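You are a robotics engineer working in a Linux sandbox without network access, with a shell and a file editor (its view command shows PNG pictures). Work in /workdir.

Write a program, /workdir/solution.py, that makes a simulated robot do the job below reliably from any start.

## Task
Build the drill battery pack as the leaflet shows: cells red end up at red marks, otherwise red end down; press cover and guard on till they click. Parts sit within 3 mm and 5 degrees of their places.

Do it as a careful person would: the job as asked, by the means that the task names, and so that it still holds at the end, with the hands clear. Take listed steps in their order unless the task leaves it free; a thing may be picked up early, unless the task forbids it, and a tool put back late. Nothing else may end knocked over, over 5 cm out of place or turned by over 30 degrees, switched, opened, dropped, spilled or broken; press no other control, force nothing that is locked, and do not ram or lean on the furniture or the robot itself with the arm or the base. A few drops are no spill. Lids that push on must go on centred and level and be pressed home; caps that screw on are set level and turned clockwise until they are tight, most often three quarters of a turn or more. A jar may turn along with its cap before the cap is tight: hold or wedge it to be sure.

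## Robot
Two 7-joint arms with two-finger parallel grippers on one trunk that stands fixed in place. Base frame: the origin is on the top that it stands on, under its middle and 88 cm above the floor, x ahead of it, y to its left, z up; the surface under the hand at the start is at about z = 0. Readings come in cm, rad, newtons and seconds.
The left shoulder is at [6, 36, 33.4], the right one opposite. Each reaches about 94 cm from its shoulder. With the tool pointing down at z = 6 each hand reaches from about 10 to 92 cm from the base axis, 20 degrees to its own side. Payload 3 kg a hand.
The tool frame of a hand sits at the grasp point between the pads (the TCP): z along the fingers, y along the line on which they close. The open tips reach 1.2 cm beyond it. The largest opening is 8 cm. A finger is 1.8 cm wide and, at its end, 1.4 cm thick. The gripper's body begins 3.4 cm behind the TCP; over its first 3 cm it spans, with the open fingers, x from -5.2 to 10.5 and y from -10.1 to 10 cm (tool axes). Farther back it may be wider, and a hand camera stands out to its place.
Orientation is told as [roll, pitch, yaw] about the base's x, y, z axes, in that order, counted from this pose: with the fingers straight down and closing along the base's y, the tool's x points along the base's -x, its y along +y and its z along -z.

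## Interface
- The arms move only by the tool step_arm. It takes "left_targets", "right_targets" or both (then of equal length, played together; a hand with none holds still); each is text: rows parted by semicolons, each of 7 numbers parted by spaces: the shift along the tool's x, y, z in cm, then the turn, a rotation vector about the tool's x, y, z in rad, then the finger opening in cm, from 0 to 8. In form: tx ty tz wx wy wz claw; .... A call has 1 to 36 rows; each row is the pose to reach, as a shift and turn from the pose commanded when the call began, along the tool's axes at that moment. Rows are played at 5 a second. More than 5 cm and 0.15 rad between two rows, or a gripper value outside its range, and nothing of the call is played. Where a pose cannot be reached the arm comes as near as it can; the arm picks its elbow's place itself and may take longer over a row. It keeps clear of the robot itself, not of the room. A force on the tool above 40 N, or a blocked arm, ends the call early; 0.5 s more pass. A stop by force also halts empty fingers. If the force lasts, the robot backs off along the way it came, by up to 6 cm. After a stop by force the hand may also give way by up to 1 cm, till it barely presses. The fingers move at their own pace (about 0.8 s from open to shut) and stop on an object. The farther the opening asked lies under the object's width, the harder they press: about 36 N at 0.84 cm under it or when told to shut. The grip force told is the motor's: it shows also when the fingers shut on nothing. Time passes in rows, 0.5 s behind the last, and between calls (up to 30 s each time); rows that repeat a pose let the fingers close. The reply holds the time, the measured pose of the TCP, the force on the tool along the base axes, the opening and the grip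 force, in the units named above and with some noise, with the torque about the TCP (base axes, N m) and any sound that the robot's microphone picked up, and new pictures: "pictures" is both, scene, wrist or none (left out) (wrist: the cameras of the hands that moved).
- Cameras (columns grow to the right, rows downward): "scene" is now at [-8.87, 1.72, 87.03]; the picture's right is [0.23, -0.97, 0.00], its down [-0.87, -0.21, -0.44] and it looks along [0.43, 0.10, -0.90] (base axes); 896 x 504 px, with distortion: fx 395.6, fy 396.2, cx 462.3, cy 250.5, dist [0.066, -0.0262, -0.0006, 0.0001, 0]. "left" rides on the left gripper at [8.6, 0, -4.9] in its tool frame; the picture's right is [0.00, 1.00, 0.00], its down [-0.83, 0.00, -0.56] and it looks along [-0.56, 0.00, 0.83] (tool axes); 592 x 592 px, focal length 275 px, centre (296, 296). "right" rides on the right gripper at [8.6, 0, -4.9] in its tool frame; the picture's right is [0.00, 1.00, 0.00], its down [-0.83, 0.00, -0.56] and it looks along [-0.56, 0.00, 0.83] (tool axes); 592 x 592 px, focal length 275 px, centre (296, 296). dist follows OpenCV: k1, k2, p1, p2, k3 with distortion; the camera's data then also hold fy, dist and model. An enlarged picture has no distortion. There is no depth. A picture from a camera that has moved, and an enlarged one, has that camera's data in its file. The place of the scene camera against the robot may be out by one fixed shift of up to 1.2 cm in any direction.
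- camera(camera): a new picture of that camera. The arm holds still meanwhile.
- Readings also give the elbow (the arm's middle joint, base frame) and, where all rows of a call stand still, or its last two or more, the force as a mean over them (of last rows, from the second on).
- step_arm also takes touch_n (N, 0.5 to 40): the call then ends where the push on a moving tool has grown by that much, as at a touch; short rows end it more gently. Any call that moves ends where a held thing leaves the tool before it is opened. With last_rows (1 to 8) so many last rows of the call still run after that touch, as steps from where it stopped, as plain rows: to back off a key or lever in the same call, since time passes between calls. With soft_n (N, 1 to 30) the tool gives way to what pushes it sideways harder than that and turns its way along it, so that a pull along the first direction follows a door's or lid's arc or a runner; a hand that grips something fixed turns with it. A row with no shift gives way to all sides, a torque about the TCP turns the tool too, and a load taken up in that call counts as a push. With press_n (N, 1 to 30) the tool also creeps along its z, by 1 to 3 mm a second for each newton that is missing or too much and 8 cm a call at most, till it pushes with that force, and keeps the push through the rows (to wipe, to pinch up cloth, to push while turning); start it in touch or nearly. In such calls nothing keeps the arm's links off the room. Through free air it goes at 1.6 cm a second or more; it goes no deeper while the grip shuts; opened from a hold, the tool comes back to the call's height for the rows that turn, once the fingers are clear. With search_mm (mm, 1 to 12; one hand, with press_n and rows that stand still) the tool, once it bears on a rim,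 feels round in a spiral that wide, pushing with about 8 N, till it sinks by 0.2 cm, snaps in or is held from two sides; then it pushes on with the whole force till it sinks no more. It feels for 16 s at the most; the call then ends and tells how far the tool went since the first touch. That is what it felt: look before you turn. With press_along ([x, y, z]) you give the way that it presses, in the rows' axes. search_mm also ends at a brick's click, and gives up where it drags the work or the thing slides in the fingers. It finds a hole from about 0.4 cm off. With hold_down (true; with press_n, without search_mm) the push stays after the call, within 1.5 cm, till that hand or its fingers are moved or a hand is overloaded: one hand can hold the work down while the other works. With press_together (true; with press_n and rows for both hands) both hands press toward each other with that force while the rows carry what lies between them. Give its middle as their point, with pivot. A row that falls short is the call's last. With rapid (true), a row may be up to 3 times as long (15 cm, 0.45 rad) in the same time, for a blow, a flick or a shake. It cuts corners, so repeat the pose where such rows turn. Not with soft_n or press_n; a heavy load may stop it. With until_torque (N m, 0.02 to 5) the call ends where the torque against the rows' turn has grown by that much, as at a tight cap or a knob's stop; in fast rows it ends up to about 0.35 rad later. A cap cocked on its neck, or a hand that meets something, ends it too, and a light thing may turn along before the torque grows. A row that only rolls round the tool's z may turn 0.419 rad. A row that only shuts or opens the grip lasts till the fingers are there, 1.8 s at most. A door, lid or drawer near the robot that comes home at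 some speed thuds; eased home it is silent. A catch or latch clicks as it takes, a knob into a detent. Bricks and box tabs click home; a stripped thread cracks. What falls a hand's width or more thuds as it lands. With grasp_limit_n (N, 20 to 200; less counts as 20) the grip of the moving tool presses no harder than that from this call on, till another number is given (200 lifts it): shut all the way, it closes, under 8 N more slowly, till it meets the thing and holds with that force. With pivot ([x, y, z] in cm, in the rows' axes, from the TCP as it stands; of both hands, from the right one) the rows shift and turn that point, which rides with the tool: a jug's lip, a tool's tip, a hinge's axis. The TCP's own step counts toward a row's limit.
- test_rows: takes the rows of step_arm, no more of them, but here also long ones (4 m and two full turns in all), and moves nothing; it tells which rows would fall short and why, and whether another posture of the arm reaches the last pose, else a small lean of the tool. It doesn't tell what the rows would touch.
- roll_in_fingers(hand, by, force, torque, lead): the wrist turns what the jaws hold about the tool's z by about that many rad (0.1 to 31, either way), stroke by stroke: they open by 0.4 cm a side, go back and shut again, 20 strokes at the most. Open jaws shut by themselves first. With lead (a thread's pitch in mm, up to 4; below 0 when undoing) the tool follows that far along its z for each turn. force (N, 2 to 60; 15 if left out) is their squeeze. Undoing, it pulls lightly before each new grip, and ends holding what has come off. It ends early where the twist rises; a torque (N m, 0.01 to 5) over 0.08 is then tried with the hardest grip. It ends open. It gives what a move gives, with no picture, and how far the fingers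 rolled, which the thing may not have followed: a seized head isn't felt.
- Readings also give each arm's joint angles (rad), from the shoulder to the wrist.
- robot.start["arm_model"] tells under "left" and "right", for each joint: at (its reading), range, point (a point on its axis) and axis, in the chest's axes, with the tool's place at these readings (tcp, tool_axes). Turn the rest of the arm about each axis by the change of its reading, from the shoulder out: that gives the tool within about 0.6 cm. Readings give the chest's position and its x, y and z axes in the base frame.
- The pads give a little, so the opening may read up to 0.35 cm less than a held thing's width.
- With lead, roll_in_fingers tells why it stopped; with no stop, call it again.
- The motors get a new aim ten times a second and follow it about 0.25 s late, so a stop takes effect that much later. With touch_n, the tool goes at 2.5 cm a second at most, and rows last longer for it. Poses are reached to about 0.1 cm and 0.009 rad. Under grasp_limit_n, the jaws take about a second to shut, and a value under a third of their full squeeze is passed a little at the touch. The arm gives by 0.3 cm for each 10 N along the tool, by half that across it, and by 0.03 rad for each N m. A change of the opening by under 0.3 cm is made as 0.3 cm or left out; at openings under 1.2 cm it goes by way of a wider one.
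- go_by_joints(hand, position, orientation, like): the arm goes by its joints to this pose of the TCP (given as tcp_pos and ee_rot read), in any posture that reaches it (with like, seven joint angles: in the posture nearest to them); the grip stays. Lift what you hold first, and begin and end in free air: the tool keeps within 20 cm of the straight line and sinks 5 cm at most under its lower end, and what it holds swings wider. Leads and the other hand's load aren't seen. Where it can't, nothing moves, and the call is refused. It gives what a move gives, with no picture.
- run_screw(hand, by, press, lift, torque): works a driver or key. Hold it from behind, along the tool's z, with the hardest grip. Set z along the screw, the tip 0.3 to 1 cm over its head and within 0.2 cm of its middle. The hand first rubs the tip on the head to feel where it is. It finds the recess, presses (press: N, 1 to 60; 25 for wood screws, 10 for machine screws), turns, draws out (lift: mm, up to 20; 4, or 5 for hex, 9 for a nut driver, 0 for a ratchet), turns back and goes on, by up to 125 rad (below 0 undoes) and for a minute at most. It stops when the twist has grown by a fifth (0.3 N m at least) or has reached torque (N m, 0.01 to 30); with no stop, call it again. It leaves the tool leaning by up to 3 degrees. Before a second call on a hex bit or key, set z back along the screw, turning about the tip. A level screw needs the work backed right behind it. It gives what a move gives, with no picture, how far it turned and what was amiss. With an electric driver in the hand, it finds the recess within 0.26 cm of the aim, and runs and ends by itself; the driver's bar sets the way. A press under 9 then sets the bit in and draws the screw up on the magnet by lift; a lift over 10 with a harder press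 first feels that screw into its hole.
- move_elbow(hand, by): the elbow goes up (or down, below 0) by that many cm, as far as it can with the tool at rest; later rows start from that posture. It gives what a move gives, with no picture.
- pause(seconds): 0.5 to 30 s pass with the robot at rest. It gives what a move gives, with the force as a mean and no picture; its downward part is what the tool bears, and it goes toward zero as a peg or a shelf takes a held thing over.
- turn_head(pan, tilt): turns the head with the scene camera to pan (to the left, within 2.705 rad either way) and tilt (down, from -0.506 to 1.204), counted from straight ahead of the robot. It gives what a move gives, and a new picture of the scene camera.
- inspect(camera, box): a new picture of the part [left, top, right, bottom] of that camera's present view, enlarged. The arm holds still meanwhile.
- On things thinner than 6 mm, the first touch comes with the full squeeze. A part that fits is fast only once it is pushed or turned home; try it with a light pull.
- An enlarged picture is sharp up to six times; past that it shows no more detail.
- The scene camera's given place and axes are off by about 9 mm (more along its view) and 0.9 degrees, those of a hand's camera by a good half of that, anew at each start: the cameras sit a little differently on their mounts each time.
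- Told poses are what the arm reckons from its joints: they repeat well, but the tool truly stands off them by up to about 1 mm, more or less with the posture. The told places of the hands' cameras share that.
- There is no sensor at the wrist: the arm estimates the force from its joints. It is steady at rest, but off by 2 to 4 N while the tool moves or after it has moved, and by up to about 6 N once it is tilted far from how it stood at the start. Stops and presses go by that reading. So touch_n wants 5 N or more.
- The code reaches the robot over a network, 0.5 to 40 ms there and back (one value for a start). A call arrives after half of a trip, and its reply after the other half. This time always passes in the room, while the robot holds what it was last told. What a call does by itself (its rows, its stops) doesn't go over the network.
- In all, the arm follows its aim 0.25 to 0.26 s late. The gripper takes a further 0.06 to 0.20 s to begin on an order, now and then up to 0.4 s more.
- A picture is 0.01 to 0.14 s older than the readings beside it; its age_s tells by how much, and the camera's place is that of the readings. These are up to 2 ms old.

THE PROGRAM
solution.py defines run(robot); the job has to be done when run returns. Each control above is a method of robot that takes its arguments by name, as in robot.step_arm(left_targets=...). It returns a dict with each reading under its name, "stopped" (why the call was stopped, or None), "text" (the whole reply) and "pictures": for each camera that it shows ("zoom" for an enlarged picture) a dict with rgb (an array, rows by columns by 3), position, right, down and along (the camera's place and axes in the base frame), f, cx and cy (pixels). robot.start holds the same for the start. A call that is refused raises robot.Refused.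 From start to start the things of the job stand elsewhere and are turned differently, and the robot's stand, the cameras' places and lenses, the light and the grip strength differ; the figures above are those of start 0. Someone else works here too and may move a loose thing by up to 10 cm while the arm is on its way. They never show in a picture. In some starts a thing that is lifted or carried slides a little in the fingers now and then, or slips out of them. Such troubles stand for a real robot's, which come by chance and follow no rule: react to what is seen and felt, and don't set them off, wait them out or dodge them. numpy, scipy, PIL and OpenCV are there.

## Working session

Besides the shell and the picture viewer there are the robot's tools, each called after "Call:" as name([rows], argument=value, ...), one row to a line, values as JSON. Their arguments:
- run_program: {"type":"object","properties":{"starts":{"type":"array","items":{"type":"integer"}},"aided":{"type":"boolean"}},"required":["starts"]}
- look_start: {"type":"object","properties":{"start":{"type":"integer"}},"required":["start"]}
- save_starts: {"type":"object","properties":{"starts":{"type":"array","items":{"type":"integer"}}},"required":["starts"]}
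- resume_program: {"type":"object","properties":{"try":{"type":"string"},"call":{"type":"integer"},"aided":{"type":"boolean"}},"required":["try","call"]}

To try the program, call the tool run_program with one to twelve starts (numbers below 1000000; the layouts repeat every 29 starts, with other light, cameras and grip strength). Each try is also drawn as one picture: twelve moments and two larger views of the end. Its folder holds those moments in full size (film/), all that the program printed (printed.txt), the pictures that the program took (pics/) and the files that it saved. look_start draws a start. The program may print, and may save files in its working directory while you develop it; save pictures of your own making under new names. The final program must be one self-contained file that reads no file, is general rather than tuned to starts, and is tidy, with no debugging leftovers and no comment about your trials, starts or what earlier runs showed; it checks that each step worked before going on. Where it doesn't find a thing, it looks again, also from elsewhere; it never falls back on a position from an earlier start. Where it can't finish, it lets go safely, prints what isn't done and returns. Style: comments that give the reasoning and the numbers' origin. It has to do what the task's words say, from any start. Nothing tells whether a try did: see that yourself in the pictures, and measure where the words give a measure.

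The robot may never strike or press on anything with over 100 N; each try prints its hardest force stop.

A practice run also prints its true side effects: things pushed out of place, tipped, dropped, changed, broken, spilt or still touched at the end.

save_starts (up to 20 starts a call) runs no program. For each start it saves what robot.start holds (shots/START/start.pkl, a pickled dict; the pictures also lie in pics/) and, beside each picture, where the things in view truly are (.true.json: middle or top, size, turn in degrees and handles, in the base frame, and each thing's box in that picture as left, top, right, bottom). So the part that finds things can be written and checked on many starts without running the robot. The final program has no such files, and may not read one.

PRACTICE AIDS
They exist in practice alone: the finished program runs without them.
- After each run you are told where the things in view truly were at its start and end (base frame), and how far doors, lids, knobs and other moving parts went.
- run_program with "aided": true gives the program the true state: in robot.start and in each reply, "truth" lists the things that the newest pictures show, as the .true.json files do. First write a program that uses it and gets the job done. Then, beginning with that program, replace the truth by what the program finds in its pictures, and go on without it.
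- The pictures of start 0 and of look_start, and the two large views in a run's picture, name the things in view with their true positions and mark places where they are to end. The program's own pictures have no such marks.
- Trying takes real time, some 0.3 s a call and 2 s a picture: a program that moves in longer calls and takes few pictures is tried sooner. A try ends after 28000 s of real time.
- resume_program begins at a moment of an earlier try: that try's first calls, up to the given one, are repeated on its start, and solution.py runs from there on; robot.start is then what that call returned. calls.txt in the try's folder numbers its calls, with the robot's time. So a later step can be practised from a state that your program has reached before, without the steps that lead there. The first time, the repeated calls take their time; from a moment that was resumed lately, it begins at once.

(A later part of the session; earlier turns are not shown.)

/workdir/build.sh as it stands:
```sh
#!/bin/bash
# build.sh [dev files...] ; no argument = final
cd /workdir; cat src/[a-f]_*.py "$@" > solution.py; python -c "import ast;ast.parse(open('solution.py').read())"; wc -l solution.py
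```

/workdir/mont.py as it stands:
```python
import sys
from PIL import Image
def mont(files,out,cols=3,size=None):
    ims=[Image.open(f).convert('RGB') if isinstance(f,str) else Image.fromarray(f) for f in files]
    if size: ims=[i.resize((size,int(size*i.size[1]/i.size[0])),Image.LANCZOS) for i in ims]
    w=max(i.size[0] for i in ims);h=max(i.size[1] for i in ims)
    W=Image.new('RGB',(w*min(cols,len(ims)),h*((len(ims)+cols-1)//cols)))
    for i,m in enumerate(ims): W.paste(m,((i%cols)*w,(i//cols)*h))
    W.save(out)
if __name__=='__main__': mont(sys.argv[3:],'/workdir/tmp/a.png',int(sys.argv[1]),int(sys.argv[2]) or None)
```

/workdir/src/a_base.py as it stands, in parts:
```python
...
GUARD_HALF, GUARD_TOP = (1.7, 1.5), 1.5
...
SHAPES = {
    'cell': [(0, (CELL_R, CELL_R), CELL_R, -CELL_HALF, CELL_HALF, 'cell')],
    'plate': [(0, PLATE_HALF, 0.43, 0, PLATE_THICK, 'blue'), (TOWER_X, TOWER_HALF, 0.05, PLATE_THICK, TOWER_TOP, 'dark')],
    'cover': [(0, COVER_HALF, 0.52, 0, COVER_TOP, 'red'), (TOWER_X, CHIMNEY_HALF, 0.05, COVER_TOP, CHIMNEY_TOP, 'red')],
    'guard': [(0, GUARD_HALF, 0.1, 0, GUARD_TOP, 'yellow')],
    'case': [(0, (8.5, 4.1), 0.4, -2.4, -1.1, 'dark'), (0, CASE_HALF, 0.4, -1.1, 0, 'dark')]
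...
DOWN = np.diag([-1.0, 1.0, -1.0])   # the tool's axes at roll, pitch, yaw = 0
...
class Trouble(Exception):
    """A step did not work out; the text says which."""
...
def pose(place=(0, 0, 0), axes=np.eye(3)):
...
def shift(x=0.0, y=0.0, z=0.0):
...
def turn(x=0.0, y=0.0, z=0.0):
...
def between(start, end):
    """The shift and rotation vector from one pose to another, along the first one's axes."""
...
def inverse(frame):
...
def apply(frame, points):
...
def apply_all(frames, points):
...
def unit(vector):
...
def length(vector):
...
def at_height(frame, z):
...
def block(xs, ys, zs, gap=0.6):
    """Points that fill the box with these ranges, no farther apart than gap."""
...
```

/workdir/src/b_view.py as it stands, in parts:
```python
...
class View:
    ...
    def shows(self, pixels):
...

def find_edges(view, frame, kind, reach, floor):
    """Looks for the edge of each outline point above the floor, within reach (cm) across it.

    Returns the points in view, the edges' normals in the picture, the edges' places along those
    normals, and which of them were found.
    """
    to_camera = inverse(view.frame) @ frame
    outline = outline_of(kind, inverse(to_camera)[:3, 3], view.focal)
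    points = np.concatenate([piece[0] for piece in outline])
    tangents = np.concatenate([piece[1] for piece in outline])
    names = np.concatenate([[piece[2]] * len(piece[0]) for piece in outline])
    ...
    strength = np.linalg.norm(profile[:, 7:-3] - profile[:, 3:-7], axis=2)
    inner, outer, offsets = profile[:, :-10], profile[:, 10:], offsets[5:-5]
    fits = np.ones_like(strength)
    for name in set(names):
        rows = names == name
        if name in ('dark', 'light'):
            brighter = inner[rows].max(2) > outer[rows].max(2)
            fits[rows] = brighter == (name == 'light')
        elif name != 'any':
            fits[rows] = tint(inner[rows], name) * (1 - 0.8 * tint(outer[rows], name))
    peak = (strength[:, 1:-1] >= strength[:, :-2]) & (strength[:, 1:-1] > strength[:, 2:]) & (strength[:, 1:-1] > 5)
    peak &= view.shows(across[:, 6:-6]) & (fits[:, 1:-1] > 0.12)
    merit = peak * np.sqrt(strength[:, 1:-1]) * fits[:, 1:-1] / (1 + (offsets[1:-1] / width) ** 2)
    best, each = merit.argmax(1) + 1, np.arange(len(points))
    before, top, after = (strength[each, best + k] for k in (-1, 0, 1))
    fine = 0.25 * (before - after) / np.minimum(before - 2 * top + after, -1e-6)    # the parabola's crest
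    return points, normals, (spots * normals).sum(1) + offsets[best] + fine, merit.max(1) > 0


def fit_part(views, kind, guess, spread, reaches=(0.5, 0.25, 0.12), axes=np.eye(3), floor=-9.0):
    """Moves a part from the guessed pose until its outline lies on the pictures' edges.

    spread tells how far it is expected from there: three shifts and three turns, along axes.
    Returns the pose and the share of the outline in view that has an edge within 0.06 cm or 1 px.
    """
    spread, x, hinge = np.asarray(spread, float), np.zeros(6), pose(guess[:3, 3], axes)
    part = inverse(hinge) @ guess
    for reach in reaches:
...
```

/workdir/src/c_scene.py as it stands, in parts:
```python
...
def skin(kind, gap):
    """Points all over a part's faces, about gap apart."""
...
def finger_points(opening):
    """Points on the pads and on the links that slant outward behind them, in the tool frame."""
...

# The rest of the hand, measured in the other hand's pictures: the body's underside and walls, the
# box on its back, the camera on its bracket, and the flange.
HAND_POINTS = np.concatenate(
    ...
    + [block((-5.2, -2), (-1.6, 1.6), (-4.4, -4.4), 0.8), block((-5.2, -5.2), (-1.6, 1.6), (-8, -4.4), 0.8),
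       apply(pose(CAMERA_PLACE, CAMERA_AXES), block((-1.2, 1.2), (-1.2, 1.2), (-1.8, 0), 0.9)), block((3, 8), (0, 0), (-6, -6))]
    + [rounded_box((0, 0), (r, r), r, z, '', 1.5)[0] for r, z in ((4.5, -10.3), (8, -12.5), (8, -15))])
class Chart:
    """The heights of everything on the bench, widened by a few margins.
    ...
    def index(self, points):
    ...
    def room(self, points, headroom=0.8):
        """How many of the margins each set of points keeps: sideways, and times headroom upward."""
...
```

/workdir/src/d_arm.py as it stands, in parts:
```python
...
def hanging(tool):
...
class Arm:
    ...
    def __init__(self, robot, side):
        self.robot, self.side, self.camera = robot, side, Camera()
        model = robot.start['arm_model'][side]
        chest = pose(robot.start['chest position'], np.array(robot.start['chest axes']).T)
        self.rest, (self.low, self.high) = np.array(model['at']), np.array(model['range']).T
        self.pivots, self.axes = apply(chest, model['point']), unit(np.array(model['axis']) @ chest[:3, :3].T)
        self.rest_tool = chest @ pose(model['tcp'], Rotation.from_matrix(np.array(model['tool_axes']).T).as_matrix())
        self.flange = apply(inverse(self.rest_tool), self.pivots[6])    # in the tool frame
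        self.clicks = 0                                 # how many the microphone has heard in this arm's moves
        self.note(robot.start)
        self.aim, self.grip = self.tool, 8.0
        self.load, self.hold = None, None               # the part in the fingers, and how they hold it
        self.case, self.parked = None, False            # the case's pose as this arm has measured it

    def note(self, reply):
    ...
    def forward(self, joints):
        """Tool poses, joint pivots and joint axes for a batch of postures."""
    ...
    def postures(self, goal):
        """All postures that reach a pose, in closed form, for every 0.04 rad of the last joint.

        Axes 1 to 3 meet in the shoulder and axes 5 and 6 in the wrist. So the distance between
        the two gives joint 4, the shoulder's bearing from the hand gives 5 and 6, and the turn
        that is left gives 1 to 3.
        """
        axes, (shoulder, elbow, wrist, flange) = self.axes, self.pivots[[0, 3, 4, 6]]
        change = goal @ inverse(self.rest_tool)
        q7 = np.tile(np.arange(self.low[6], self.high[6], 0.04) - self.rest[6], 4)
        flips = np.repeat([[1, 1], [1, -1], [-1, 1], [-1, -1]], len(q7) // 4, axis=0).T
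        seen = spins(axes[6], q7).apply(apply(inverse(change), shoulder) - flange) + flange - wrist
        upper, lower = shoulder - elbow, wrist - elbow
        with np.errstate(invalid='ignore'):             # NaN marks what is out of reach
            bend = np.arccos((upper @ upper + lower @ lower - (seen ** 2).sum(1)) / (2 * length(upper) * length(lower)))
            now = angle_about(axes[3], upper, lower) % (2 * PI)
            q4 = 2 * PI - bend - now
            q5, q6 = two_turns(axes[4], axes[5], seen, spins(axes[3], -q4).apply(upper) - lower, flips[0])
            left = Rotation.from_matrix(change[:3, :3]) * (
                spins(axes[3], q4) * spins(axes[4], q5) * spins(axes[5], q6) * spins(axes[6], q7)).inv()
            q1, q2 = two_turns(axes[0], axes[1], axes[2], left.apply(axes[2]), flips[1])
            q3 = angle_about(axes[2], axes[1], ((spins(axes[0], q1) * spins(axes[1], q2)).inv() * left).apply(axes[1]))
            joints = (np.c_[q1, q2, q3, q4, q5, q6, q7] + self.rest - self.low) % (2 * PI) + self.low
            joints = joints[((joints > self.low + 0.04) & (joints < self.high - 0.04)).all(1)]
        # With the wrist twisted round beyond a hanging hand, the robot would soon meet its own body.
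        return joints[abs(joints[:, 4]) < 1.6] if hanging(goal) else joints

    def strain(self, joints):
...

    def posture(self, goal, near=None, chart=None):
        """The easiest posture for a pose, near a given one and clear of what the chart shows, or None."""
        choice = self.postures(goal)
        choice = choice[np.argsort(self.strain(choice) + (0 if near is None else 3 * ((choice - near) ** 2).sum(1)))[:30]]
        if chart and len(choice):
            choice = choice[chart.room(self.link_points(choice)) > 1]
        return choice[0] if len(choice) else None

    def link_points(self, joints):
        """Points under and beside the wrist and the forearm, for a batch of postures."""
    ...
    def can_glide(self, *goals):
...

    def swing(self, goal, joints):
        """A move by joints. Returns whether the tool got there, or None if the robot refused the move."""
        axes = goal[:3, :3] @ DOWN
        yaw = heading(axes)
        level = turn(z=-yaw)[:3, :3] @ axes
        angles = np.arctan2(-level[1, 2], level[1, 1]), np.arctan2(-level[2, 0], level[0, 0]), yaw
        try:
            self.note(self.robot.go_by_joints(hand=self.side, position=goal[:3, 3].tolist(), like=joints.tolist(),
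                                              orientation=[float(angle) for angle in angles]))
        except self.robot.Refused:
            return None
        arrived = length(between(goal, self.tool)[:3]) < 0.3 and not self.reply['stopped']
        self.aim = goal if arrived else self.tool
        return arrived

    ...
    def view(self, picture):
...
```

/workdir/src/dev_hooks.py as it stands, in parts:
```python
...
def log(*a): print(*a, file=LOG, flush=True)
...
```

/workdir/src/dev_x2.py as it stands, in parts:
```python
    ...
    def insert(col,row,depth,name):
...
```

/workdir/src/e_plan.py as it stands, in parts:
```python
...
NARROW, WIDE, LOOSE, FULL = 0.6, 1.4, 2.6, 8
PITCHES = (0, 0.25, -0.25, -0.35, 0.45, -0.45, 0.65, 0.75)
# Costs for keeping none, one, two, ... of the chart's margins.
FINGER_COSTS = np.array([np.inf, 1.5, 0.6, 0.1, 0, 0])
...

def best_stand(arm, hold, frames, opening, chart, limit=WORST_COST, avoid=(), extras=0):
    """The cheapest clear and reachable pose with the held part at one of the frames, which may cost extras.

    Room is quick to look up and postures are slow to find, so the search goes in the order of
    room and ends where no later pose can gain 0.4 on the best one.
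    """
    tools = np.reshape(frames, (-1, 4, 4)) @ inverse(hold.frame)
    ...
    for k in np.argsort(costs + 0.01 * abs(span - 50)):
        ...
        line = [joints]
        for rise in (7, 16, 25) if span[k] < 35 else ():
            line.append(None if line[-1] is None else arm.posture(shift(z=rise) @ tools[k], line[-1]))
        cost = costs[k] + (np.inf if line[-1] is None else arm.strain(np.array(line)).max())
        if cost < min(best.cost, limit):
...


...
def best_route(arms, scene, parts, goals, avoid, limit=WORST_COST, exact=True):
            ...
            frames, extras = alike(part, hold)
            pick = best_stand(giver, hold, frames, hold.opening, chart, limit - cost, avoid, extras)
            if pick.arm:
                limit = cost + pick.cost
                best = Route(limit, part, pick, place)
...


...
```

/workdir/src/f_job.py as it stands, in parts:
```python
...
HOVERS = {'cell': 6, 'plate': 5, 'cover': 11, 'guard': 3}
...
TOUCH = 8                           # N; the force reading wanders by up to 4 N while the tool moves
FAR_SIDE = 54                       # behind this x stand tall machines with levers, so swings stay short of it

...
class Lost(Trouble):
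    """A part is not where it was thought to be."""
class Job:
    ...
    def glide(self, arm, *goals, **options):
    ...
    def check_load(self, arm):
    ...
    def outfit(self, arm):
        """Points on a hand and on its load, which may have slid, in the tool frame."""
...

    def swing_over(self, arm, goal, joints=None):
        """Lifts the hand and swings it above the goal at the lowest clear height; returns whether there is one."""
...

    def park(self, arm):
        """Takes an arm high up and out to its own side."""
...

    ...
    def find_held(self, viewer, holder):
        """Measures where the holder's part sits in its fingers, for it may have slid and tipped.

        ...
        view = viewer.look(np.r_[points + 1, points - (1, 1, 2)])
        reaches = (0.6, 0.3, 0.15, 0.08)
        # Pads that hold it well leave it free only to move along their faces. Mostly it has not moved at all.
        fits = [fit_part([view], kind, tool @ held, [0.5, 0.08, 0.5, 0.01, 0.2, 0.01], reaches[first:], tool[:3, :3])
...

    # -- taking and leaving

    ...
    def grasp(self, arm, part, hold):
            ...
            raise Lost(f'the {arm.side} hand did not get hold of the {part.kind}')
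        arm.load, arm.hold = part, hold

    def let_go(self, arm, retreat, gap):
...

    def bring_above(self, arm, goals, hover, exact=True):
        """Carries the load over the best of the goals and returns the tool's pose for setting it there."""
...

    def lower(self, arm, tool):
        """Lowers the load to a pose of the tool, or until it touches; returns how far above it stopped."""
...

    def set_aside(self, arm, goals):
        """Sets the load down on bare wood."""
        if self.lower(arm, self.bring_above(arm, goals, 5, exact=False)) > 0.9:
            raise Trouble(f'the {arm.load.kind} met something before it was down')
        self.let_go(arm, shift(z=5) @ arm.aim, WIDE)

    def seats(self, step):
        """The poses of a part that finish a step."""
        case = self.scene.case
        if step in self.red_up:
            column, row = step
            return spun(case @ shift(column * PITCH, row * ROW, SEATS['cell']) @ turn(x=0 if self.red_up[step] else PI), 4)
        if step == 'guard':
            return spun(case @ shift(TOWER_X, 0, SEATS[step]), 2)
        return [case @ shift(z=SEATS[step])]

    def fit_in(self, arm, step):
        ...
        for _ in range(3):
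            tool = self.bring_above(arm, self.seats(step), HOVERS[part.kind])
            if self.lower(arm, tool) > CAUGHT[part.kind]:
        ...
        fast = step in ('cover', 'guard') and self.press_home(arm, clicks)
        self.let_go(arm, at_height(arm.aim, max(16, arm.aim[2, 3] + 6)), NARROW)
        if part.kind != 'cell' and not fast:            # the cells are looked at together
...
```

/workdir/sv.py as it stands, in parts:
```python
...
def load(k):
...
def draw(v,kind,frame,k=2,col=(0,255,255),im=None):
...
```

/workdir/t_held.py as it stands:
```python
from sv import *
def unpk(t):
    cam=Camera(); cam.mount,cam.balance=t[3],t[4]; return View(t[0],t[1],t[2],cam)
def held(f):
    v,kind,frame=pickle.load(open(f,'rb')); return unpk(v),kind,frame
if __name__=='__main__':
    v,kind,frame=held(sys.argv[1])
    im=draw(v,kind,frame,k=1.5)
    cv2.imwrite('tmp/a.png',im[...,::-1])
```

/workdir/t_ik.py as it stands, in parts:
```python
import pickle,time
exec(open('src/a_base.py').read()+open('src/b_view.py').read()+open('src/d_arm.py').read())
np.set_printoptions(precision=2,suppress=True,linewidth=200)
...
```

```bash
cd /workdir
for d in runs/0{19,20,26,29}_start*; do grep -A14 -E 'route .* guard' $d/log.txt | grep -E 'route .* guard|held|inspect|o[23]\.[0-9]+ F.*[^}] +$' | awk -v d=$d '/route|held/{print d, $0} /inspect/{printf "%s ", $1}' | cut -c1-170; done 2>/dev/null | head -50
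```

```text
runs/026_start119  route 11.0 guard [44.3 13.8  0.6] [0.27 0.02 0.96] r c3.2 tilt0.35 yaw3 gap 8 -> r c0.3 tilt0.35 yaw-0
runs/026_start119  route 11.1 guard [44.3 13.8  0.6] [0.26 0.   0.97] l c3.2 tilt0.35 yaw2 gap 8 -> l c0.4 tilt0.35 yaw-0
runs/026_start119  route 11.7 guard [44.3 13.8  0.6] [0.26 0.02 0.96] r c1.9 tilt0.45 yaw-20 gap 8 -> r c0.6 tilt0.45 yaw-0
runs/026_start119   #288 536.8 step r [44.89 14.87 13.28] o0.00 F [-0.3, -0.4, -1.4] q [ 1.3  0.5 -0.3  1.9 -0.5  0.7  1.8]  stopped in row 3 (right hand): the held thing
runs/029_start148  route 13.8 guard [44.4 13.7  0.6] [0.25 0.   0.97] r c5.0 tilt0.45 yaw13 gap 2.6 -> r c0.6 tilt0.45 yaw-90
runs/029_start148  route 13.8 guard [44.4 13.7  0.5] [0.23 0.02 0.97] l c4.9 tilt0.45 yaw13 gap 2.6 -> l c0.7 tilt0.45 yaw0
runs/029_start158  route 7.1 guard [42.9 17.2  0.9] [-0.  0.  1.] l c3.5 tilt0.25 yaw19 gap 2.6 -> l c0.3 tilt0.25 yaw-0
#253 runs/029_start158   held 1.00 (2) [-0.088  0.015  0.125] [ 0.005 -0.02  -0.005]
runs/029_start158  route 2.3 guard [46.9 39.5 -0.1] [-0.01 -0.    1.  ] l c1.0 tilt0.26 yaw-0 gap 1.4 -> l c1.1 tilt0.25 yaw180
#301 runs/029_start158   held 0.83 (6) [0.178 0.203 0.378] [-0.112  0.309 -0.127]
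runs/029_start159  route 18.9 guard [20.6 29.7  1. ] [-0.41  0.01  0.91] r c10.4 tilt0.45 yaw146 gap 8 -> r c0.7 tilt0.45 yaw-90
#251 runs/029_start159   held 0.77 (11) [-0.112  0.117  0.172] [0.102 0.103 0.294]
runs/029_start159  route 1.6 guard [ 39.5 -10.    0.9] [-0.01 -0.    1.  ] r c0.7 tilt0.01 yaw90 gap 1.4 -> r c0.9 tilt0.00 yaw-90
#269 runs/029_start159   held 1.00 (2) [-0.141  0.006  0.057] [-0.006 -0.031  0.003]
runs/029_start165  route 13.8 guard [44.3 15.   0.6] [0.29 0.   0.96] r c5.0 tilt0.45 yaw-21 gap 2.6 -> r c0.7 tilt0.45 yaw90
#335 runs/029_start165   held 1.00 (21) [-0.39   0.009 -0.414] [ 0.062 -0.002 -0.046]
runs/029_start167  route 9.7 guard [42.7  8.7  1. ] [-0. -0.  1.] l c5.3 tilt0.25 yaw-13 gap 8 -> l c0.1 tilt0.25 yaw-90
#210 runs/029_start167   held 1.00 (21) [-0.886  0.17   0.169] [0.029 0.193 0.039]
runs/029_start171  route 6.6 guard [23.5 26.5  1. ] [0. 0. 1.] r c2.8 tilt0.25 yaw146 gap 2.6 -> r c0.6 tilt0.25 yaw-90
#370 runs/029_start171   held 0.78 (2) [-0.389  0.016  0.247] [ 0.001 -0.032  0.001]
runs/029_start171  route 1.4 guard [36.5  0.6  0.9] [-0. -0.  1.] r c0.7 tilt0.00 yaw-90 gap 1.4 -> r c0.7 tilt0.00 yaw-180
#424 runs/029_start171   held 1.00 (2) [-0.168  0.031  0.032] [ 0.    -0.051  0.003]
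runs/029_start172  route 16.8 guard [19.7 28.2  0.6] [-0.36  0.04  0.93] r c8.4 tilt0.45 yaw176 gap 8 -> r c0.7 tilt0.45 yaw-90
runs/029_start173  route 17.7 guard [17.  25.   0.9] [-0.37 -0.    0.93] r c7.5 tilt0.45 yaw105 gap 8 -> r c0.1 tilt0.45 yaw-180
runs/029_start173  route 22.0 guard [17.  25.   0.9] [-0.37 -0.    0.93] r c13.9 tilt0.45 yaw111 gap 8 -> r c0.3 tilt0.45 yaw-180
runs/029_start173  route 26.7 guard [17.  25.   0.9] [-0.37 -0.    0.93] r c16.5 tilt0.45 yaw105 gap 8 -> r c0.1 tilt0.45 yaw-180
```

```bash
cd /workdir && python - <<'E'
import re
s=open('src/b_view.py').read()
s=s.replace('''def find_edges(view, frame, kind, reach, floor):
    """Looks for the edge of each outline point above the floor, within reach (cm) across it.
''','''def find_edges(view, frame, kind, reach, floor, coloured):
    """Looks for the edge of each outline point above the floor, within reach (cm) across it.
''')
s=s.replace("        elif name != 'any':\n","        elif name != 'any' and coloured:\n")
s=s.replace("axes=np.eye(3), floor=-9.0):","axes=np.eye(3), floor=-9.0, coloured=True):")
s=s.replace("kind, reach, floor)\n            edges","kind, reach, floor, coloured)\n            edges")
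open('src/b_view.py','w').write(s)
E
./build.sh; head -8 sv.py; cat > tmp/hg.py <<'E'
import sys,glob; sys.path.insert(0,'/workdir')
from t_held import *
from mont import mont
ims=[]
for f in sorted(glob.glob('runs/0[12]*/held*.pkl')):
    try: v,kind,frame=held(f)
    except Exception as e: continue
    if kind!='guard': continue
    n=int(f[-7:-4]); L=open(f.rsplit('/',1)[0]+'/log.txt').read().split('\n')
    i=next(i for i,l in enumerate(L) if l.startswith('  #%d inspect'%n))
    m=re.findall(r'\[([^\]]*)\]',L[i+1]) if False else __import__('re').findall(r'\[([^\]]*)\]',L[i+1])
    d,r=[np.array(x.split(),float) for x in m]
    h=inverse(v.tool)@frame
    h0=pose(h[:3,3]-d,Rotation.from_rotvec(-r).as_matrix()@h[:3,:3])
    if abs(h0[1,3])>0.01: continue
    g=v.tool@h0
    out=[]
    for sp in ([0.15,0.05,0.15,0.005,0.01,0.005],[0.3,0.08,0.3,0.01,0.2,0.01]):
        fr,share=fit_part([v],'guard',g,sp,(0.3,0.15,0.08),v.tool[:3,:3],coloured=False)
        hh=inverse(v.tool)@fr
        out.append('%.2f %s %s'%(share,(hh[:3,3]-h0[:3,3]).round(2),Rotation.from_matrix(hh[:3,:3]@h0[:3,:3].T).as_rotvec().round(3)))
        if len(out)==1: first=fr
    print(f[5:],'o%.2f'%v.opening,h0[:3,3].round(2),*out)
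    ims.append(draw(v,kind,first,k=1,im=draw(v,kind,g,k=1,col=(255,0,0))))
mont(ims,'tmp/a.png',3,400)
E
python tmp/hg.py
```

```text
1733 solution.py
import pickle,glob,sys,time,os
exec(''.join(open(f).read() for f in sorted(glob.glob('/workdir/src/[a-e]_*.py'))))
from mont import mont
np.set_printoptions(precision=3,suppress=True,linewidth=200)
NOM=pose(CAMERA_PLACE,CAMERA_AXES)
def surveys():
    out={}
    for f in sorted(glob.glob('/workdir/runs/*/survey.pkl')):
019_start16/held251.pkl o3.34 [0.41 0.   1.58] 1.00 [-0.12 -0.03  0.07] [ 0.001 -0.012  0.   ] 1.00 [-0.14 -0.03  0.09] [ 0.001 -0.015  0.001]
020_start0/held343.pkl o2.94 [-0.75  0.    1.55] 0.83 [ 0.02 -0.    0.08] [ 0.001 -0.003 -0.001] 0.87 [-0.18 -0.01 -0.14] [ 0.001 -0.504 -0.002]
029_start158/held253.pkl o3.36 [0.4  0.   1.58] 1.00 [-0.07  0.01  0.11] [ 0.003 -0.017 -0.004] 1.00 [-0.09  0.02  0.12] [ 0.003 -0.02  -0.006]
029_start158/held301.pkl o3.33 [ 0.4  -0.    1.59] 1.00 [-0.15  0.02  0.06] [ 0.    -0.019 -0.001] 1.00 [-0.17  0.02  0.07] [-0.001 -0.022 -0.002]
029_start159/held251.pkl o4.17 [0.75 0.   1.55] 0.89 [ 0.01  0.01 -0.05] [-0.017  0.019  0.016] 0.81 [ 0.02 -0.   -0.05] [-0.023  0.014  0.032]
029_start159/held255.pkl o4.17 [ 0.68 -0.01  1.54] 0.98 [ 0.09  0.03 -0.06] [-0.     0.004 -0.003] 1.00 [ 0.1   0.03 -0.07] [-0.001  0.005 -0.005]
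029_start159/held269.pkl o2.92 [-0.   -0.    1.45] 1.00 [-0.11  0.    0.03] [-0.003 -0.023  0.003] 1.00 [-0.14  0.01  0.06] [-0.005 -0.031  0.003]
029_start165/held335.pkl o2.96 [ 0.9  -0.    1.87] 0.70 [-0.23 -0.03  0.1 ] [ 0.004  0.014 -0.004] 0.83 [ 0.06 -0.07 -0.08] [ 0.04   0.044 -0.032]
029_start165/held337.pkl o2.96 [0.51 0.01 1.45] 0.96 [ 0.28 -0.06 -0.14] [ 0.002  0.    -0.002] 0.88 [ 0.28 -0.07 -0.21] [-0.001 -0.04  -0.   ]
029_start165/held339.pkl o2.96 [ 0.69 -0.01  1.55] 1.00 [ 0.22 -0.04 -0.09] [-0.    -0.001 -0.001] 0.98 [ 0.7  -0.08  0.02] [ 0.003  0.24  -0.007]
029_start165/held354.pkl o2.92 [0.63 0.01 1.4 ] 1.00 [0.15 0.01 0.12] [-0.011 -0.003  0.009] 0.86 [ 0.07  0.01 -0.05] [-0.026 -0.112  0.022]
029_start167/held210.pkl o3.36 [0.41 0.   1.58] 0.94 [-0.27 -0.06  0.11] [ 0.004  0.022 -0.001] 1.00 [-0.1  -0.05 -0.  ] [0.008 0.041 0.005]
029_start171/held370.pkl o3.35 [0.4  0.   1.58] 1.00 [-0.39  0.03  0.25] [-0.001 -0.03   0.   ] 1.00 [-0.45  0.03  0.29] [-0.002 -0.039 -0.001]
029_start171/held424.pkl o3.35 [-0.   -0.    1.45] 0.97 [-0.07  0.03 -0.03] [-0.001 -0.027  0.002] 1.00 [-0.17  0.03  0.03] [ 0.    -0.051  0.003]
```

View /workdir/tmp/a.png

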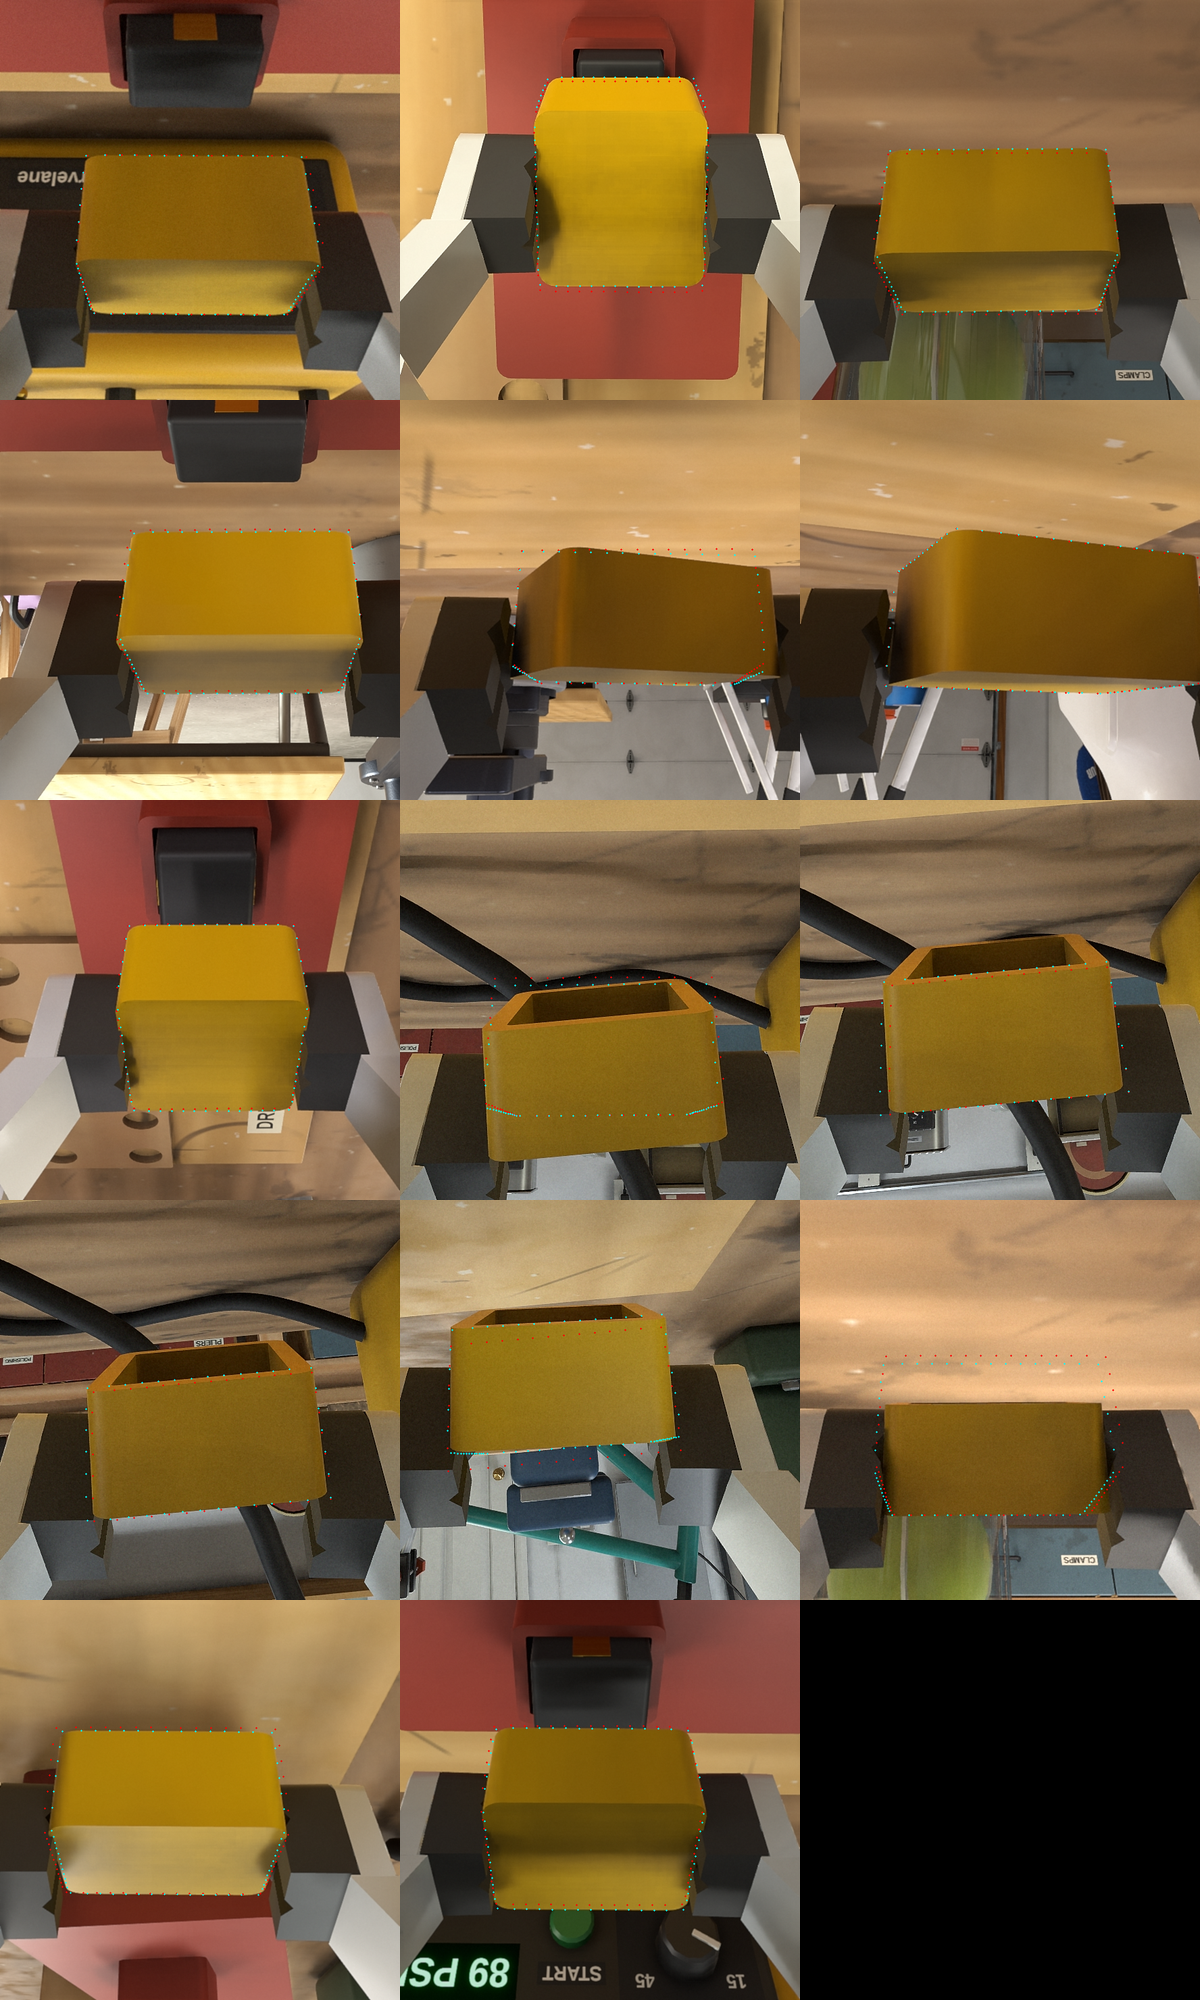

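```bash
cd /workdir && python - <<'E'
s=open('src/b_view.py').read()
s=s.replace("""    peak = (strength[:, 1:-1] >= strength[:, :-2]) & (strength[:, 1:-1] > strength[:, 2:]) & (strength[:, 1:-1] > 5)
    peak &= view.shows(across[:, 6:-6]) & (fits[:, 1:-1] > 0.12)
""","""    peak = (strength[:, 1:-1] >= strength[:, :-2]) & (strength[:, 1:-1] > strength[:, 2:])
    peak &= view.shows(across[:, 6:-6]) & (fits[:, 1:-1] > 0.12) & (strength[:, 1:-1] > (5 if coloured else WEAK))
""")
open('src/b_view.py','w').write(s)
E
cat > tmp/hg2.py <<'E'
import sys,glob; sys.path.insert(0,'/workdir')
import sv
from t_held import *
import re
data=[]
for f in sorted(glob.glob('runs/0[12]*/held*.pkl')):
    try: v,kind,frame=held(f)
    except Exception as e: continue
    if kind!='guard': continue
    n=int(f[-7:-4]); L=open(f.rsplit('/',1)[0]+'/log.txt').read().split('\n')
    i=next(i for i,l in enumerate(L) if l.startswith('  #%d inspect'%n))
    d,r=[np.array(x.split(),float) for x in re.findall(r'\[([^\]]*)\]',L[i+1])]
    h=inverse(v.tool)@frame
    h0=pose(h[:3,3]-d,Rotation.from_rotvec(-r).as_matrix()@h[:3,:3])
    if abs(h0[1,3])>0.006: continue
    data.append((f[5:-4],v,h0))
for rad,weak in ((0.1,14),(0.25,14),(0.35,14),(0.45,14),(0.35,10),(0.35,20)):
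    sv.WEAK=weak; sv.SHAPES['guard']=[(0, GUARD_HALF, rad, 0, GUARD_TOP, 'yellow')]
    print('radius',rad,'weak',weak)
    for f,v,h0 in data:
        g=v.tool@h0
        fr,share=fit_part([v],'guard',g,[0.15,0.05,0.15,0.005,0.01,0.005],(0.3,0.15,0.08),v.tool[:3,:3],coloured=False)
        hh=inverse(v.tool)@fr
        print('  %s %.2f %s %.3f'%(f[-15:],share,(hh[:3,3]-h0[:3,3]).round(2),Rotation.from_matrix(hh[:3,:3]@h0[:3,:3].T).as_rotvec()[1]),end='\n' if weak==14 and rad==.35 else '') if weak==14 and rad==.35 else print('%.2f/%5.2f'%(share,hh[0,3]-h0[0,3]),end=' ')
    print()
E
python tmp/hg2.py
```

```text
radius 0.1 weak 14
1.00/-0.12 0.83/ 0.02 1.00/-0.07 1.00/-0.15 0.77/ 0.02 1.00/-0.11 0.43/ 0.03 0.58/-0.61 1.00/-0.39 0.97/-0.07 
radius 0.25 weak 14
1.00/-0.03 1.00/-0.01 1.00/ 0.04 1.00/-0.06 0.72/ 0.02 1.00/-0.01 0.45/ 0.14 0.62/-0.62 1.00/-0.30 1.00/-0.02 
radius 0.35 weak 14
  start16/held251 1.00 [ 0.08 -0.04 -0.06] 0.009
  _start0/held343 1.00 [ 0.06 -0.01  0.06] 0.007
  tart158/held253 1.00 [ 0.13  0.01 -0.03] 0.004
  tart158/held301 1.00 [ 0.06  0.01 -0.08] 0.004
  tart159/held251 0.72 [-0.03 -0.02 -0.02] 0.016
  tart159/held269 1.00 [ 0.1  0.  -0.1] 0.008
  tart165/held335 0.45 [-0.17  0.03  0.02] -0.000
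  tart167/held210 0.65 [-0.64 -0.02  0.26] 0.042
  tart171/held370 1.00 [-0.17  0.02  0.08] -0.003
  tart171/held424 1.00 [ 0.09  0.03 -0.14] -0.001

radius 0.45 weak 14
1.00/ 0.18 1.00/ 0.14 1.00/ 0.22 1.00/ 0.14 0.71/-0.10 1.00/ 0.19 0.46/-0.69 0.56/-0.55 1.00/-0.11 1.00/ 0.17 
radius 0.35 weak 10
1.00/ 0.08 1.00/ 0.06 1.00/ 0.13 1.00/ 0.06 0.72/-0.03 1.00/ 0.10 0.52/-0.17 0.87/-0.27 1.00/-0.17 1.00/ 0.09 
radius 0.35 weak 20
1.00/ 0.08 1.00/ 0.06 1.00/ 0.13 1.00/ 0.06 0.72/-0.03 1.00/ 0.10 0.42/-0.16 0.47/-0.47 0.97/-0.16 1.00/ 0.09 
```

```bash
cd /workdir && cp -r src tmp/src_ctx9 && python - <<'E'
def sub(f,a,b,n=1):
    s=open(f).read(); assert s.count(a)==n,(f,a,s.count(a)); open(f,'w').write(s.replace(a,b))
A,B,C,D,E,F=['src/%s.py'%n for n in ('a_base','b_view','c_scene','d_arm','e_plan','f_job')]
sub(A,"'guard': [(0, GUARD_HALF, 0.1,","'guard': [(0, GUARD_HALF, 0.28,")
sub(B,"""    peak &= view.shows(across[:, 6:-6]) & (fits[:, 1:-1] > 0.12) & (strength[:, 1:-1] > (5 if coloured else WEAK))
""","""    peak &= strength[:, 1:-1] > (5 if coloured else 15)     # without a colour to tell them, edges must stand out from the grain
    peak &= view.shows(across[:, 6:-6]) & (fits[:, 1:-1] > 0.12)
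""")
sub(C,"""# The rest of the hand, measured in the other hand's pictures: the body's underside and walls, the
# box on its back, the camera on its bracket, and the flange.""","""# The rest of the hand, measured in the other hand's pictures and by touch: the body's underside
# and walls, the box on its back, the camera on its bracket, and the flange.""")
sub(C,"block((-1.2, 1.2), (-1.2, 1.2), (-1.8, 0), 0.9)), block((3, 8), (0, 0), (-6, -6))]","block((-1.05, 1.05), (-1.05, 1.05), (-2.9, -0.7), 0.8)),\n       block((3, 8), (0, 0), (-6, -6))]")
sub(D,"""        # With the wrist twisted round beyond a hanging hand, the robot would soon meet its own body.
        return joints[abs(joints[:, 4]) < 1.6] if hanging(goal) else joints
""","""        # With the upper arm twisted round, swings go wide. With the wrist twisted round beyond a
        # hanging hand, the robot would soon meet its own body.
        return joints[(abs(joints[:, 2]) < 2.1) & ((abs(joints[:, 4]) < 1.6) | ~hanging(goal))]
""")
sub(D,'''    def posture(self, goal, near=None, chart=None):''','''    def porch(self, tool):
        """A low pose moved out to 24 from the nearer base, where the hand can rise past that arm's shoulder."""
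        away = (tool[:3, 3] - abs(self.pivots[0]) * (1, np.sign(tool[1, 3]), 1)) * (1, 1, 0)
        return shift(*unit(away) * max(24 - length(away), 0)) @ tool if tool[2, 3] < 24 else tool

    def posture(self, goal, near=None, chart=None):''')
sub(D,'''    def swing(self, goal, joints):''','''    def raise_elbow(self):
        self.note(self.robot.move_elbow(hand=self.side, by=30))
        self.aim = self.tool

    def swing(self, goal, joints):''')
sub(E,"""        for rise in (7, 16, 25) if span[k] < 35 else ():
            line.append(None if line[-1] is None else arm.posture(shift(z=rise) @ tools[k], line[-1]))
""","""        for rise, tool in ((7, tools[k]), (14, tools[k]), (25, arm.porch(tools[k]))) if span[k] < 35 else ():
            line.append(None if line[-1] is None else arm.posture(shift(z=rise) @ tool, line[-1]))
""")
sub(E,'''def best_stand(arm, hold,''','''def lift_costs(part, hold, frames, chart):
    """The costs of raising a part from these poses, for it or the shut fingers may be under something."""
    top = apply(part.frame, skin(part.kind, 0.8))[:, 2].max()
    points = apply_all(np.array(frames), np.r_[skin(part.kind, 0.8), apply(inverse(hold.frame), finger_points(hold.width))])
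    points[..., 2] = np.maximum(points[..., 2], top + 0.5)      # just over the part, which is in the chart too
    return FINGER_COSTS[chart.room(points, 0)]


def best_stand(arm, hold,''')
sub(E,"""            pick = best_stand(giver, hold, frames, hold.opening, chart, limit - cost, avoid, extras)
""","""            pick = best_stand(giver, hold, frames, hold.opening, chart, limit - cost, avoid,
                              extras + lift_costs(part, hold, frames, chart))
""")
sub(E,"PITCHES = (0, 0.25, -0.25, -0.35, 0.45, -0.45, 0.65, 0.75)","PITCHES = (0, 0.25, -0.25, -0.35, 0.45, -0.45, -0.53, 0.65, 0.75)")
s=open(F).read()
i=s.index("    def swing_over("); j=s.index("    def park(")
s=s[:i]+'''    def way_up(self, arm, height):
        """The poses by which a hand gets to a height: up over the parts, away from the bases, and on."""
        low, porch = max(arm.aim[2, 3], CLEAR), arm.porch(arm.aim)
        return at_height(arm.aim, low), at_height(porch, low), at_height(porch, max(low, height))

    def swing_over(self, arm, goal, joints=None):
        """Lifts the hand and swings it above the goal at the lowest clear height; returns whether there is one."""
        other, points = self.other(arm), self.outfit(arm)
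        chart = Chart(self.scene, [arm.load, other.load]) if self.scene else None
        beside = cKDTree(apply(other.tool, self.outfit(other)))

        def clear(first, last, needed):
            path = np.linspace(first, last, 3 + int(14 * abs(last - first).max()))
            tools = arm.forward(path)[0]
            swept = apply_all(tools, points)
            under_way = np.linalg.norm(tools[:, None, :2, 3] - tools[[0, -1], :2, 3], axis=2).min(1) > 12
            return (not (swept[under_way, :, 0] > FAR_SIDE).any()
                    and (not chart or min(chart.room(swept).min(), chart.room(arm.link_points(path)).min() + 3) >= needed)
                    and beside.query(swept.reshape(-1, 3), distance_upper_bound=2)[0].min() > 2)

        refused, low, porch = set(), max(goal[2, 3], CLEAR), arm.porch(goal)
        for needed, height in product((4, 2), (CLEAR, 22, 30, 40)):
            way, end = self.way_up(arm, height), at_height(porch, max(low, height))
            rising = length(way[-1] - arm.aim) > 0.3
            first, last = arm.posture(way[-1], arm.joints) if rising else arm.joints, arm.posture(end, joints)
            if first is None or last is None or height in refused or not clear(first, last, needed):
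                continue
            if rising and not arm.can_glide(*way):
                continue
            arm.parked = False
            if rising and not self.glide(arm, *way, pace=4):
                raise Trouble(f'the {arm.side} hand was stopped on its way up')
            if not clear(arm.joints, last, needed):     # the arm has chosen another posture than was foreseen
                continue
            arrived = arm.swing(end, last)
            self.check_load(arm)
            if arrived and length(porch - goal) > 0.3:
                arrived = self.glide(arm, at_height(porch, low), at_height(goal, low))
            if arrived:
                return True
            if arrived is not None:
                raise Lost(f'the {arm.side} hand was stopped on its way')
            refused.add(height)
        return False

    def travel(self, arm, goal, joints=None):
        """Brings the hand above the goal. Where one swing would go too wide, it does its turning close to the robot."""
        hub = 34, 0.45 * arm.pivots[0, 1], 38
        stops = [(pose(hub, arm.aim[:3, :3]), arm.joints), (pose(hub, goal[:3, :3]), joints), (pose(hub, DOWN), None)]
        while not self.swing_over(arm, goal, joints):
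            if not stops:                               # a straight line always stays narrow, so the next try starts better
                self.glide(arm, *self.way_up(arm, 30), pose(hub, arm.aim[:3, :3]))
                arm.raise_elbow()
                raise Trouble(f'the {arm.side} hand has no clear way')
            self.swing_over(arm, *stops.pop(0))

'''+s[j:]
open(F,'w').write(s)
sub(F,"FAR_SIDE = 54 ","CLEAR = 16                          # at this height the hand is over all parts, and still under the shoulders\nFAR_SIDE = 54 ")
sub(F,"at_height(arm.aim, max(16, arm.aim[2, 3] + 6))","at_height(arm.aim, max(CLEAR, arm.aim[2, 3] + 6))")
s=open(F).read()
i=s.index("        reaches = (0.6, 0.3, 0.15, 0.08)\n"); j=s.index("    # -- taking and leaving")
s=s[:i]+'''        reaches, axes = (0.6, 0.3, 0.15, 0.08), tool[:3, :3]
        if kind == 'guard':
            # It is too small to show how far it has tipped, so it only passes if it has not moved.
            # From so near, glare and shade change its colour too much to go by.
            best = fit_part([view], kind, tool @ held, [0.15, 0.05, 0.15, 0.005, 0.01, 0.005], reaches[1:], axes, coloured=False)
            found = best[1] > 0.8
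        else:
            # Pads that hold it well leave it free only to move along their faces. Mostly it has not moved at all.
            fits = [fit_part([view], kind, tool @ held, [0.5, 0.08, 0.5, 0.01, 0.2, 0.01], reaches[first:], axes) for first in (2, 0)]
            best = fits[int(fits[1][1] > fits[0][1] + 0.02)]
            for sag, across, pivot, along in product((0, 0.15, -0.15), (0, 0.7, -0.7), (0, 0.25, -0.25), (0, 0.7, 1.4)):
                if best[1] < 0.75:
                    guess = tool @ turn(x=sag, y=pivot) @ shift(across, 0, along) @ held
                    fit = fit_part([view], kind, guess, [0.5, 0.3, 0.5, 0.1, 0.2, 0.03], reaches, axes)
                    best = max(best, fit, key=lambda each: each[1])
            found = best[1] > 0.5
        if found:
            holder.hold = holder.hold._replace(frame=inverse(tool) @ best[0])
        return found

'''+s[j:]
i=s.index("    def bring_above("); j=s.index("    def lower(")
s=s[:i]+'''    def stand_for(self, arm, goals):
        """The best stand for setting the load down at one of the goals."""
        # The last 0.3 cm are left to touch, so fingertips that come a little low are no obstacle.
        stand = best_stand(arm, arm.hold, shift(z=0.3) @ np.array(goals), arm.hold.width + NARROW / 2, Chart(self.scene, [arm.load]))
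        if not stand.arm:
            raise Trouble(f'the {arm.side} hand has no room to set the {arm.load.kind} down')
        return stand._replace(tool=shift(z=-0.3) @ stand.tool)

    def hover(self, arm, above):
        if not self.glide(arm, at_height(above, max(arm.aim[2, 3], above[2, 3])), above):
            raise Trouble(f'the {arm.side} hand did not get the {arm.load.kind} above its place')

    def bring_above(self, arm, goals):
        """Carries the load over the best of the goals and returns the tool's pose for setting it exactly there."""
        kind, trim = arm.load.kind, arm.case @ inverse(self.scene.case)     # each arm has its own small errors of place
        self.park(self.other(arm))
        stand = self.stand_for(arm, goals)
        self.travel(arm, shift(z=HOVERS[kind]) @ stand.tool, stand.joints)
        for _ in range(3):                              # a part that hangs loosely tips again when it is righted
            self.hover(arm, shift(z=HOVERS[kind]) @ trim @ stand.tool)
            if not self.find_held(arm, arm):
                raise Trouble(f'the {kind} cannot be made out in the {arm.side} hand')
            last, stand = stand, self.stand_for(arm, [stand.tool @ stand.hold.frame])
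            if length(between(last.tool, stand.tool) * (1, 1, 1, 8, 8, 8)) < 0.6:
                return trim @ stand.tool
        raise Trouble(f'the {kind} does not stay put in the {arm.side} hand')

'''+s[j:]
i=s.index("    def set_aside("); j=s.index("    def seats(")
s=s[:i]+'''    def set_aside(self, arm, goals):
        """Sets the load down on bare wood, by touch."""
        self.park(self.other(arm))
        try:
            stand = self.stand_for(arm, goals)
        except Trouble:                                 # it has slid into an awkward hold, and the wood will right it
            arm.hold = arm.first_hold
            stand = self.stand_for(arm, goals)
        self.travel(arm, shift(z=5) @ stand.tool, stand.joints)
        self.hover(arm, shift(z=5) @ stand.tool)
        if self.lower(arm, stand.tool) > 2.5:           # more than any slide accounts for
            raise Lost(f'the {arm.load.kind} met something before it was down')
        self.let_go(arm, shift(z=5) @ arm.aim, WIDE)

'''+s[j:]
open(F,'w').write(s)
sub(F,"self.bring_above(arm, self.seats(step), HOVERS[part.kind])","self.bring_above(arm, self.seats(step))")
sub(F,"        arm.load, arm.hold = part, hold\n","        arm.load, arm.hold, arm.first_hold = part, hold, hold\n")
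sub(D,"""        self.load, self.hold = None, None               # the part in the fingers, and how they hold it
""","""        self.load = self.hold = self.first_hold = None  # the part in the fingers, how they hold it and how they took it
""")
E
./build.sh src/dev_hooks.py; cat t_plan.py; cat t_stage.py
```

```text
1873 solution.py
# offline planning of the whole job from a state pkl (uses Job.do with stubs)
from t_meet import *
exec(open('/workdir/src/f_job.py').read())
def desc(s):
    z=s.tool[:3,2]; return '%s c%.1f tilt%.2f yaw%.0f%s'%(s.arm.side[0].upper(),s.cost,np.arccos(np.clip(-z[2],-1,1)),np.degrees(np.arctan2(-s.tool[1,0],-s.tool[0,0])),'' if s.hold.gap==WIDE else ' gap%.1f'%s.hold.gap)
def plan_all(k,sc,thr=4):
    r=Rb(); r.start=pickle.load(open(f'shots/{k%29}/start.pkl','rb')); job=Job(r); job.scene=sc; arms=job.arms
    job.red_up={(c,r):(c%2==0)==(r<0) for r in (1,-1) for c in range(-2,3)}; t0=time.time(); txt=[]; T=[t0]; cur={}
    def dt(): T.append(time.time()); return T[-1]-T[-2]
    def fetch(route):
        cost,part,pick,place=route; extra=''; d=dt()
        if pick.arm is not place.arm:
            pick.arm.hold=pick.hold; m=meetings(pick.arm,place.arm,Chart(sc)); extra=' meet %d %.1f'%(len(m),m[0][0].cost+m[0][1].cost if m else -1)
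        if cost-2.5*bool(extra)>thr or 'meet 0' in extra: txt.append('   %.1f %s (%.0f,%.0f%s) %s -> %s%s [%.0fs]'%(cost,part.kind,*part.frame[:2,3],'' if part.upright else ' lying',desc(pick),desc(place),extra,d))
        part.frame=place.tool@place.hold.frame; place.arm.aim=place.tool; cur['p']=part; dt(); return place.arm
    def fit_in(arm,step): sc.parts.remove(cur['p']); sc.packed[step]=cur['p']
    def aside(arm,spots): txt.append('     aside at %s'%cur['p'].frame[:3,3].round(1))
    def shove(part,stand,way): txt.append('   SHOVE %s %s by %s %s tcp %s [%.0fs]'%(part.kind,part.frame[:3,3].round(1),way.round(2),desc(stand),(stand.tool[:3,3].round(1),stand.tool[:3,1].round(2)),dt())); part.frame=shift(*way)@part.frame
    job.fetch,job.fit_in,job.set_aside,job.shove=fetch,fit_in,aside,shove
    for step in job.steps_left():
        if step=='plate': job.free_guard(); txt.append('   -- %.0fs'%dt())
        try: job.do(step)
        except Trouble as e: txt.append('   FAIL %s %s'%(step,e))
    print(k%29,'%.0fs'%(time.time()-t0)); print('\n'.join(txt),flush=True)
if __name__=='__main__':
    for f in sys.argv[1:]:
        if f.isdigit(): f=f'tmp/st/start{f}/state.pkl'
        sc=scene_of(f); k=int(f.split('start')[1].split('/')[0])
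        plan_all(k,sc)
from t_plan import *
for k in map(int,sys.argv[1:]):
    sc=scene_of(f'tmp/st/start{k}/state.pkl')
    r=Rb(); r.start=pickle.load(open(f'shots/{k%29}/start.pkl','rb')); job=Job(r); job.scene=sc
    job.red_up={(c,r):(c%2==0)==(r<0) for r in (1,-1) for c in range(-2,3)}
    g=[p for p in sc.parts if p.kind=='guard'][0]; out=[]
    def ev():
        ch=Chart(sc); best=(30,None)
        for h in sorted(holds(g),key=lambda h:h.cost):
            if h.cost+.4>best[0]: break
            fr,ex=alike(g,h)
            for a in job.arms:
                s=best_stand(a,h,fr,h.opening,ch,best[0]-h.cost,(),ex)
                if s.arm: best=(s.cost+h.cost,s)
        out.append('%.1f %s'%(best[0],desc(best[1]) if best[1] else '-'))
    ev()
    for step in job.steps_left()[:-1]:
        kind='cell' if step in job.red_up else step
        sc.parts.remove([p for p in sc.parts if p.kind==kind][0]); sc.packed[step]=Part(kind,job.seats(step)[0])
        if step in ((2,-1),'cover'): ev()
    print(k%29,g.frame[:3,3].round(1),'%.0f'%np.degrees(heading(g.frame)),' | '.join(out),flush=True)
```

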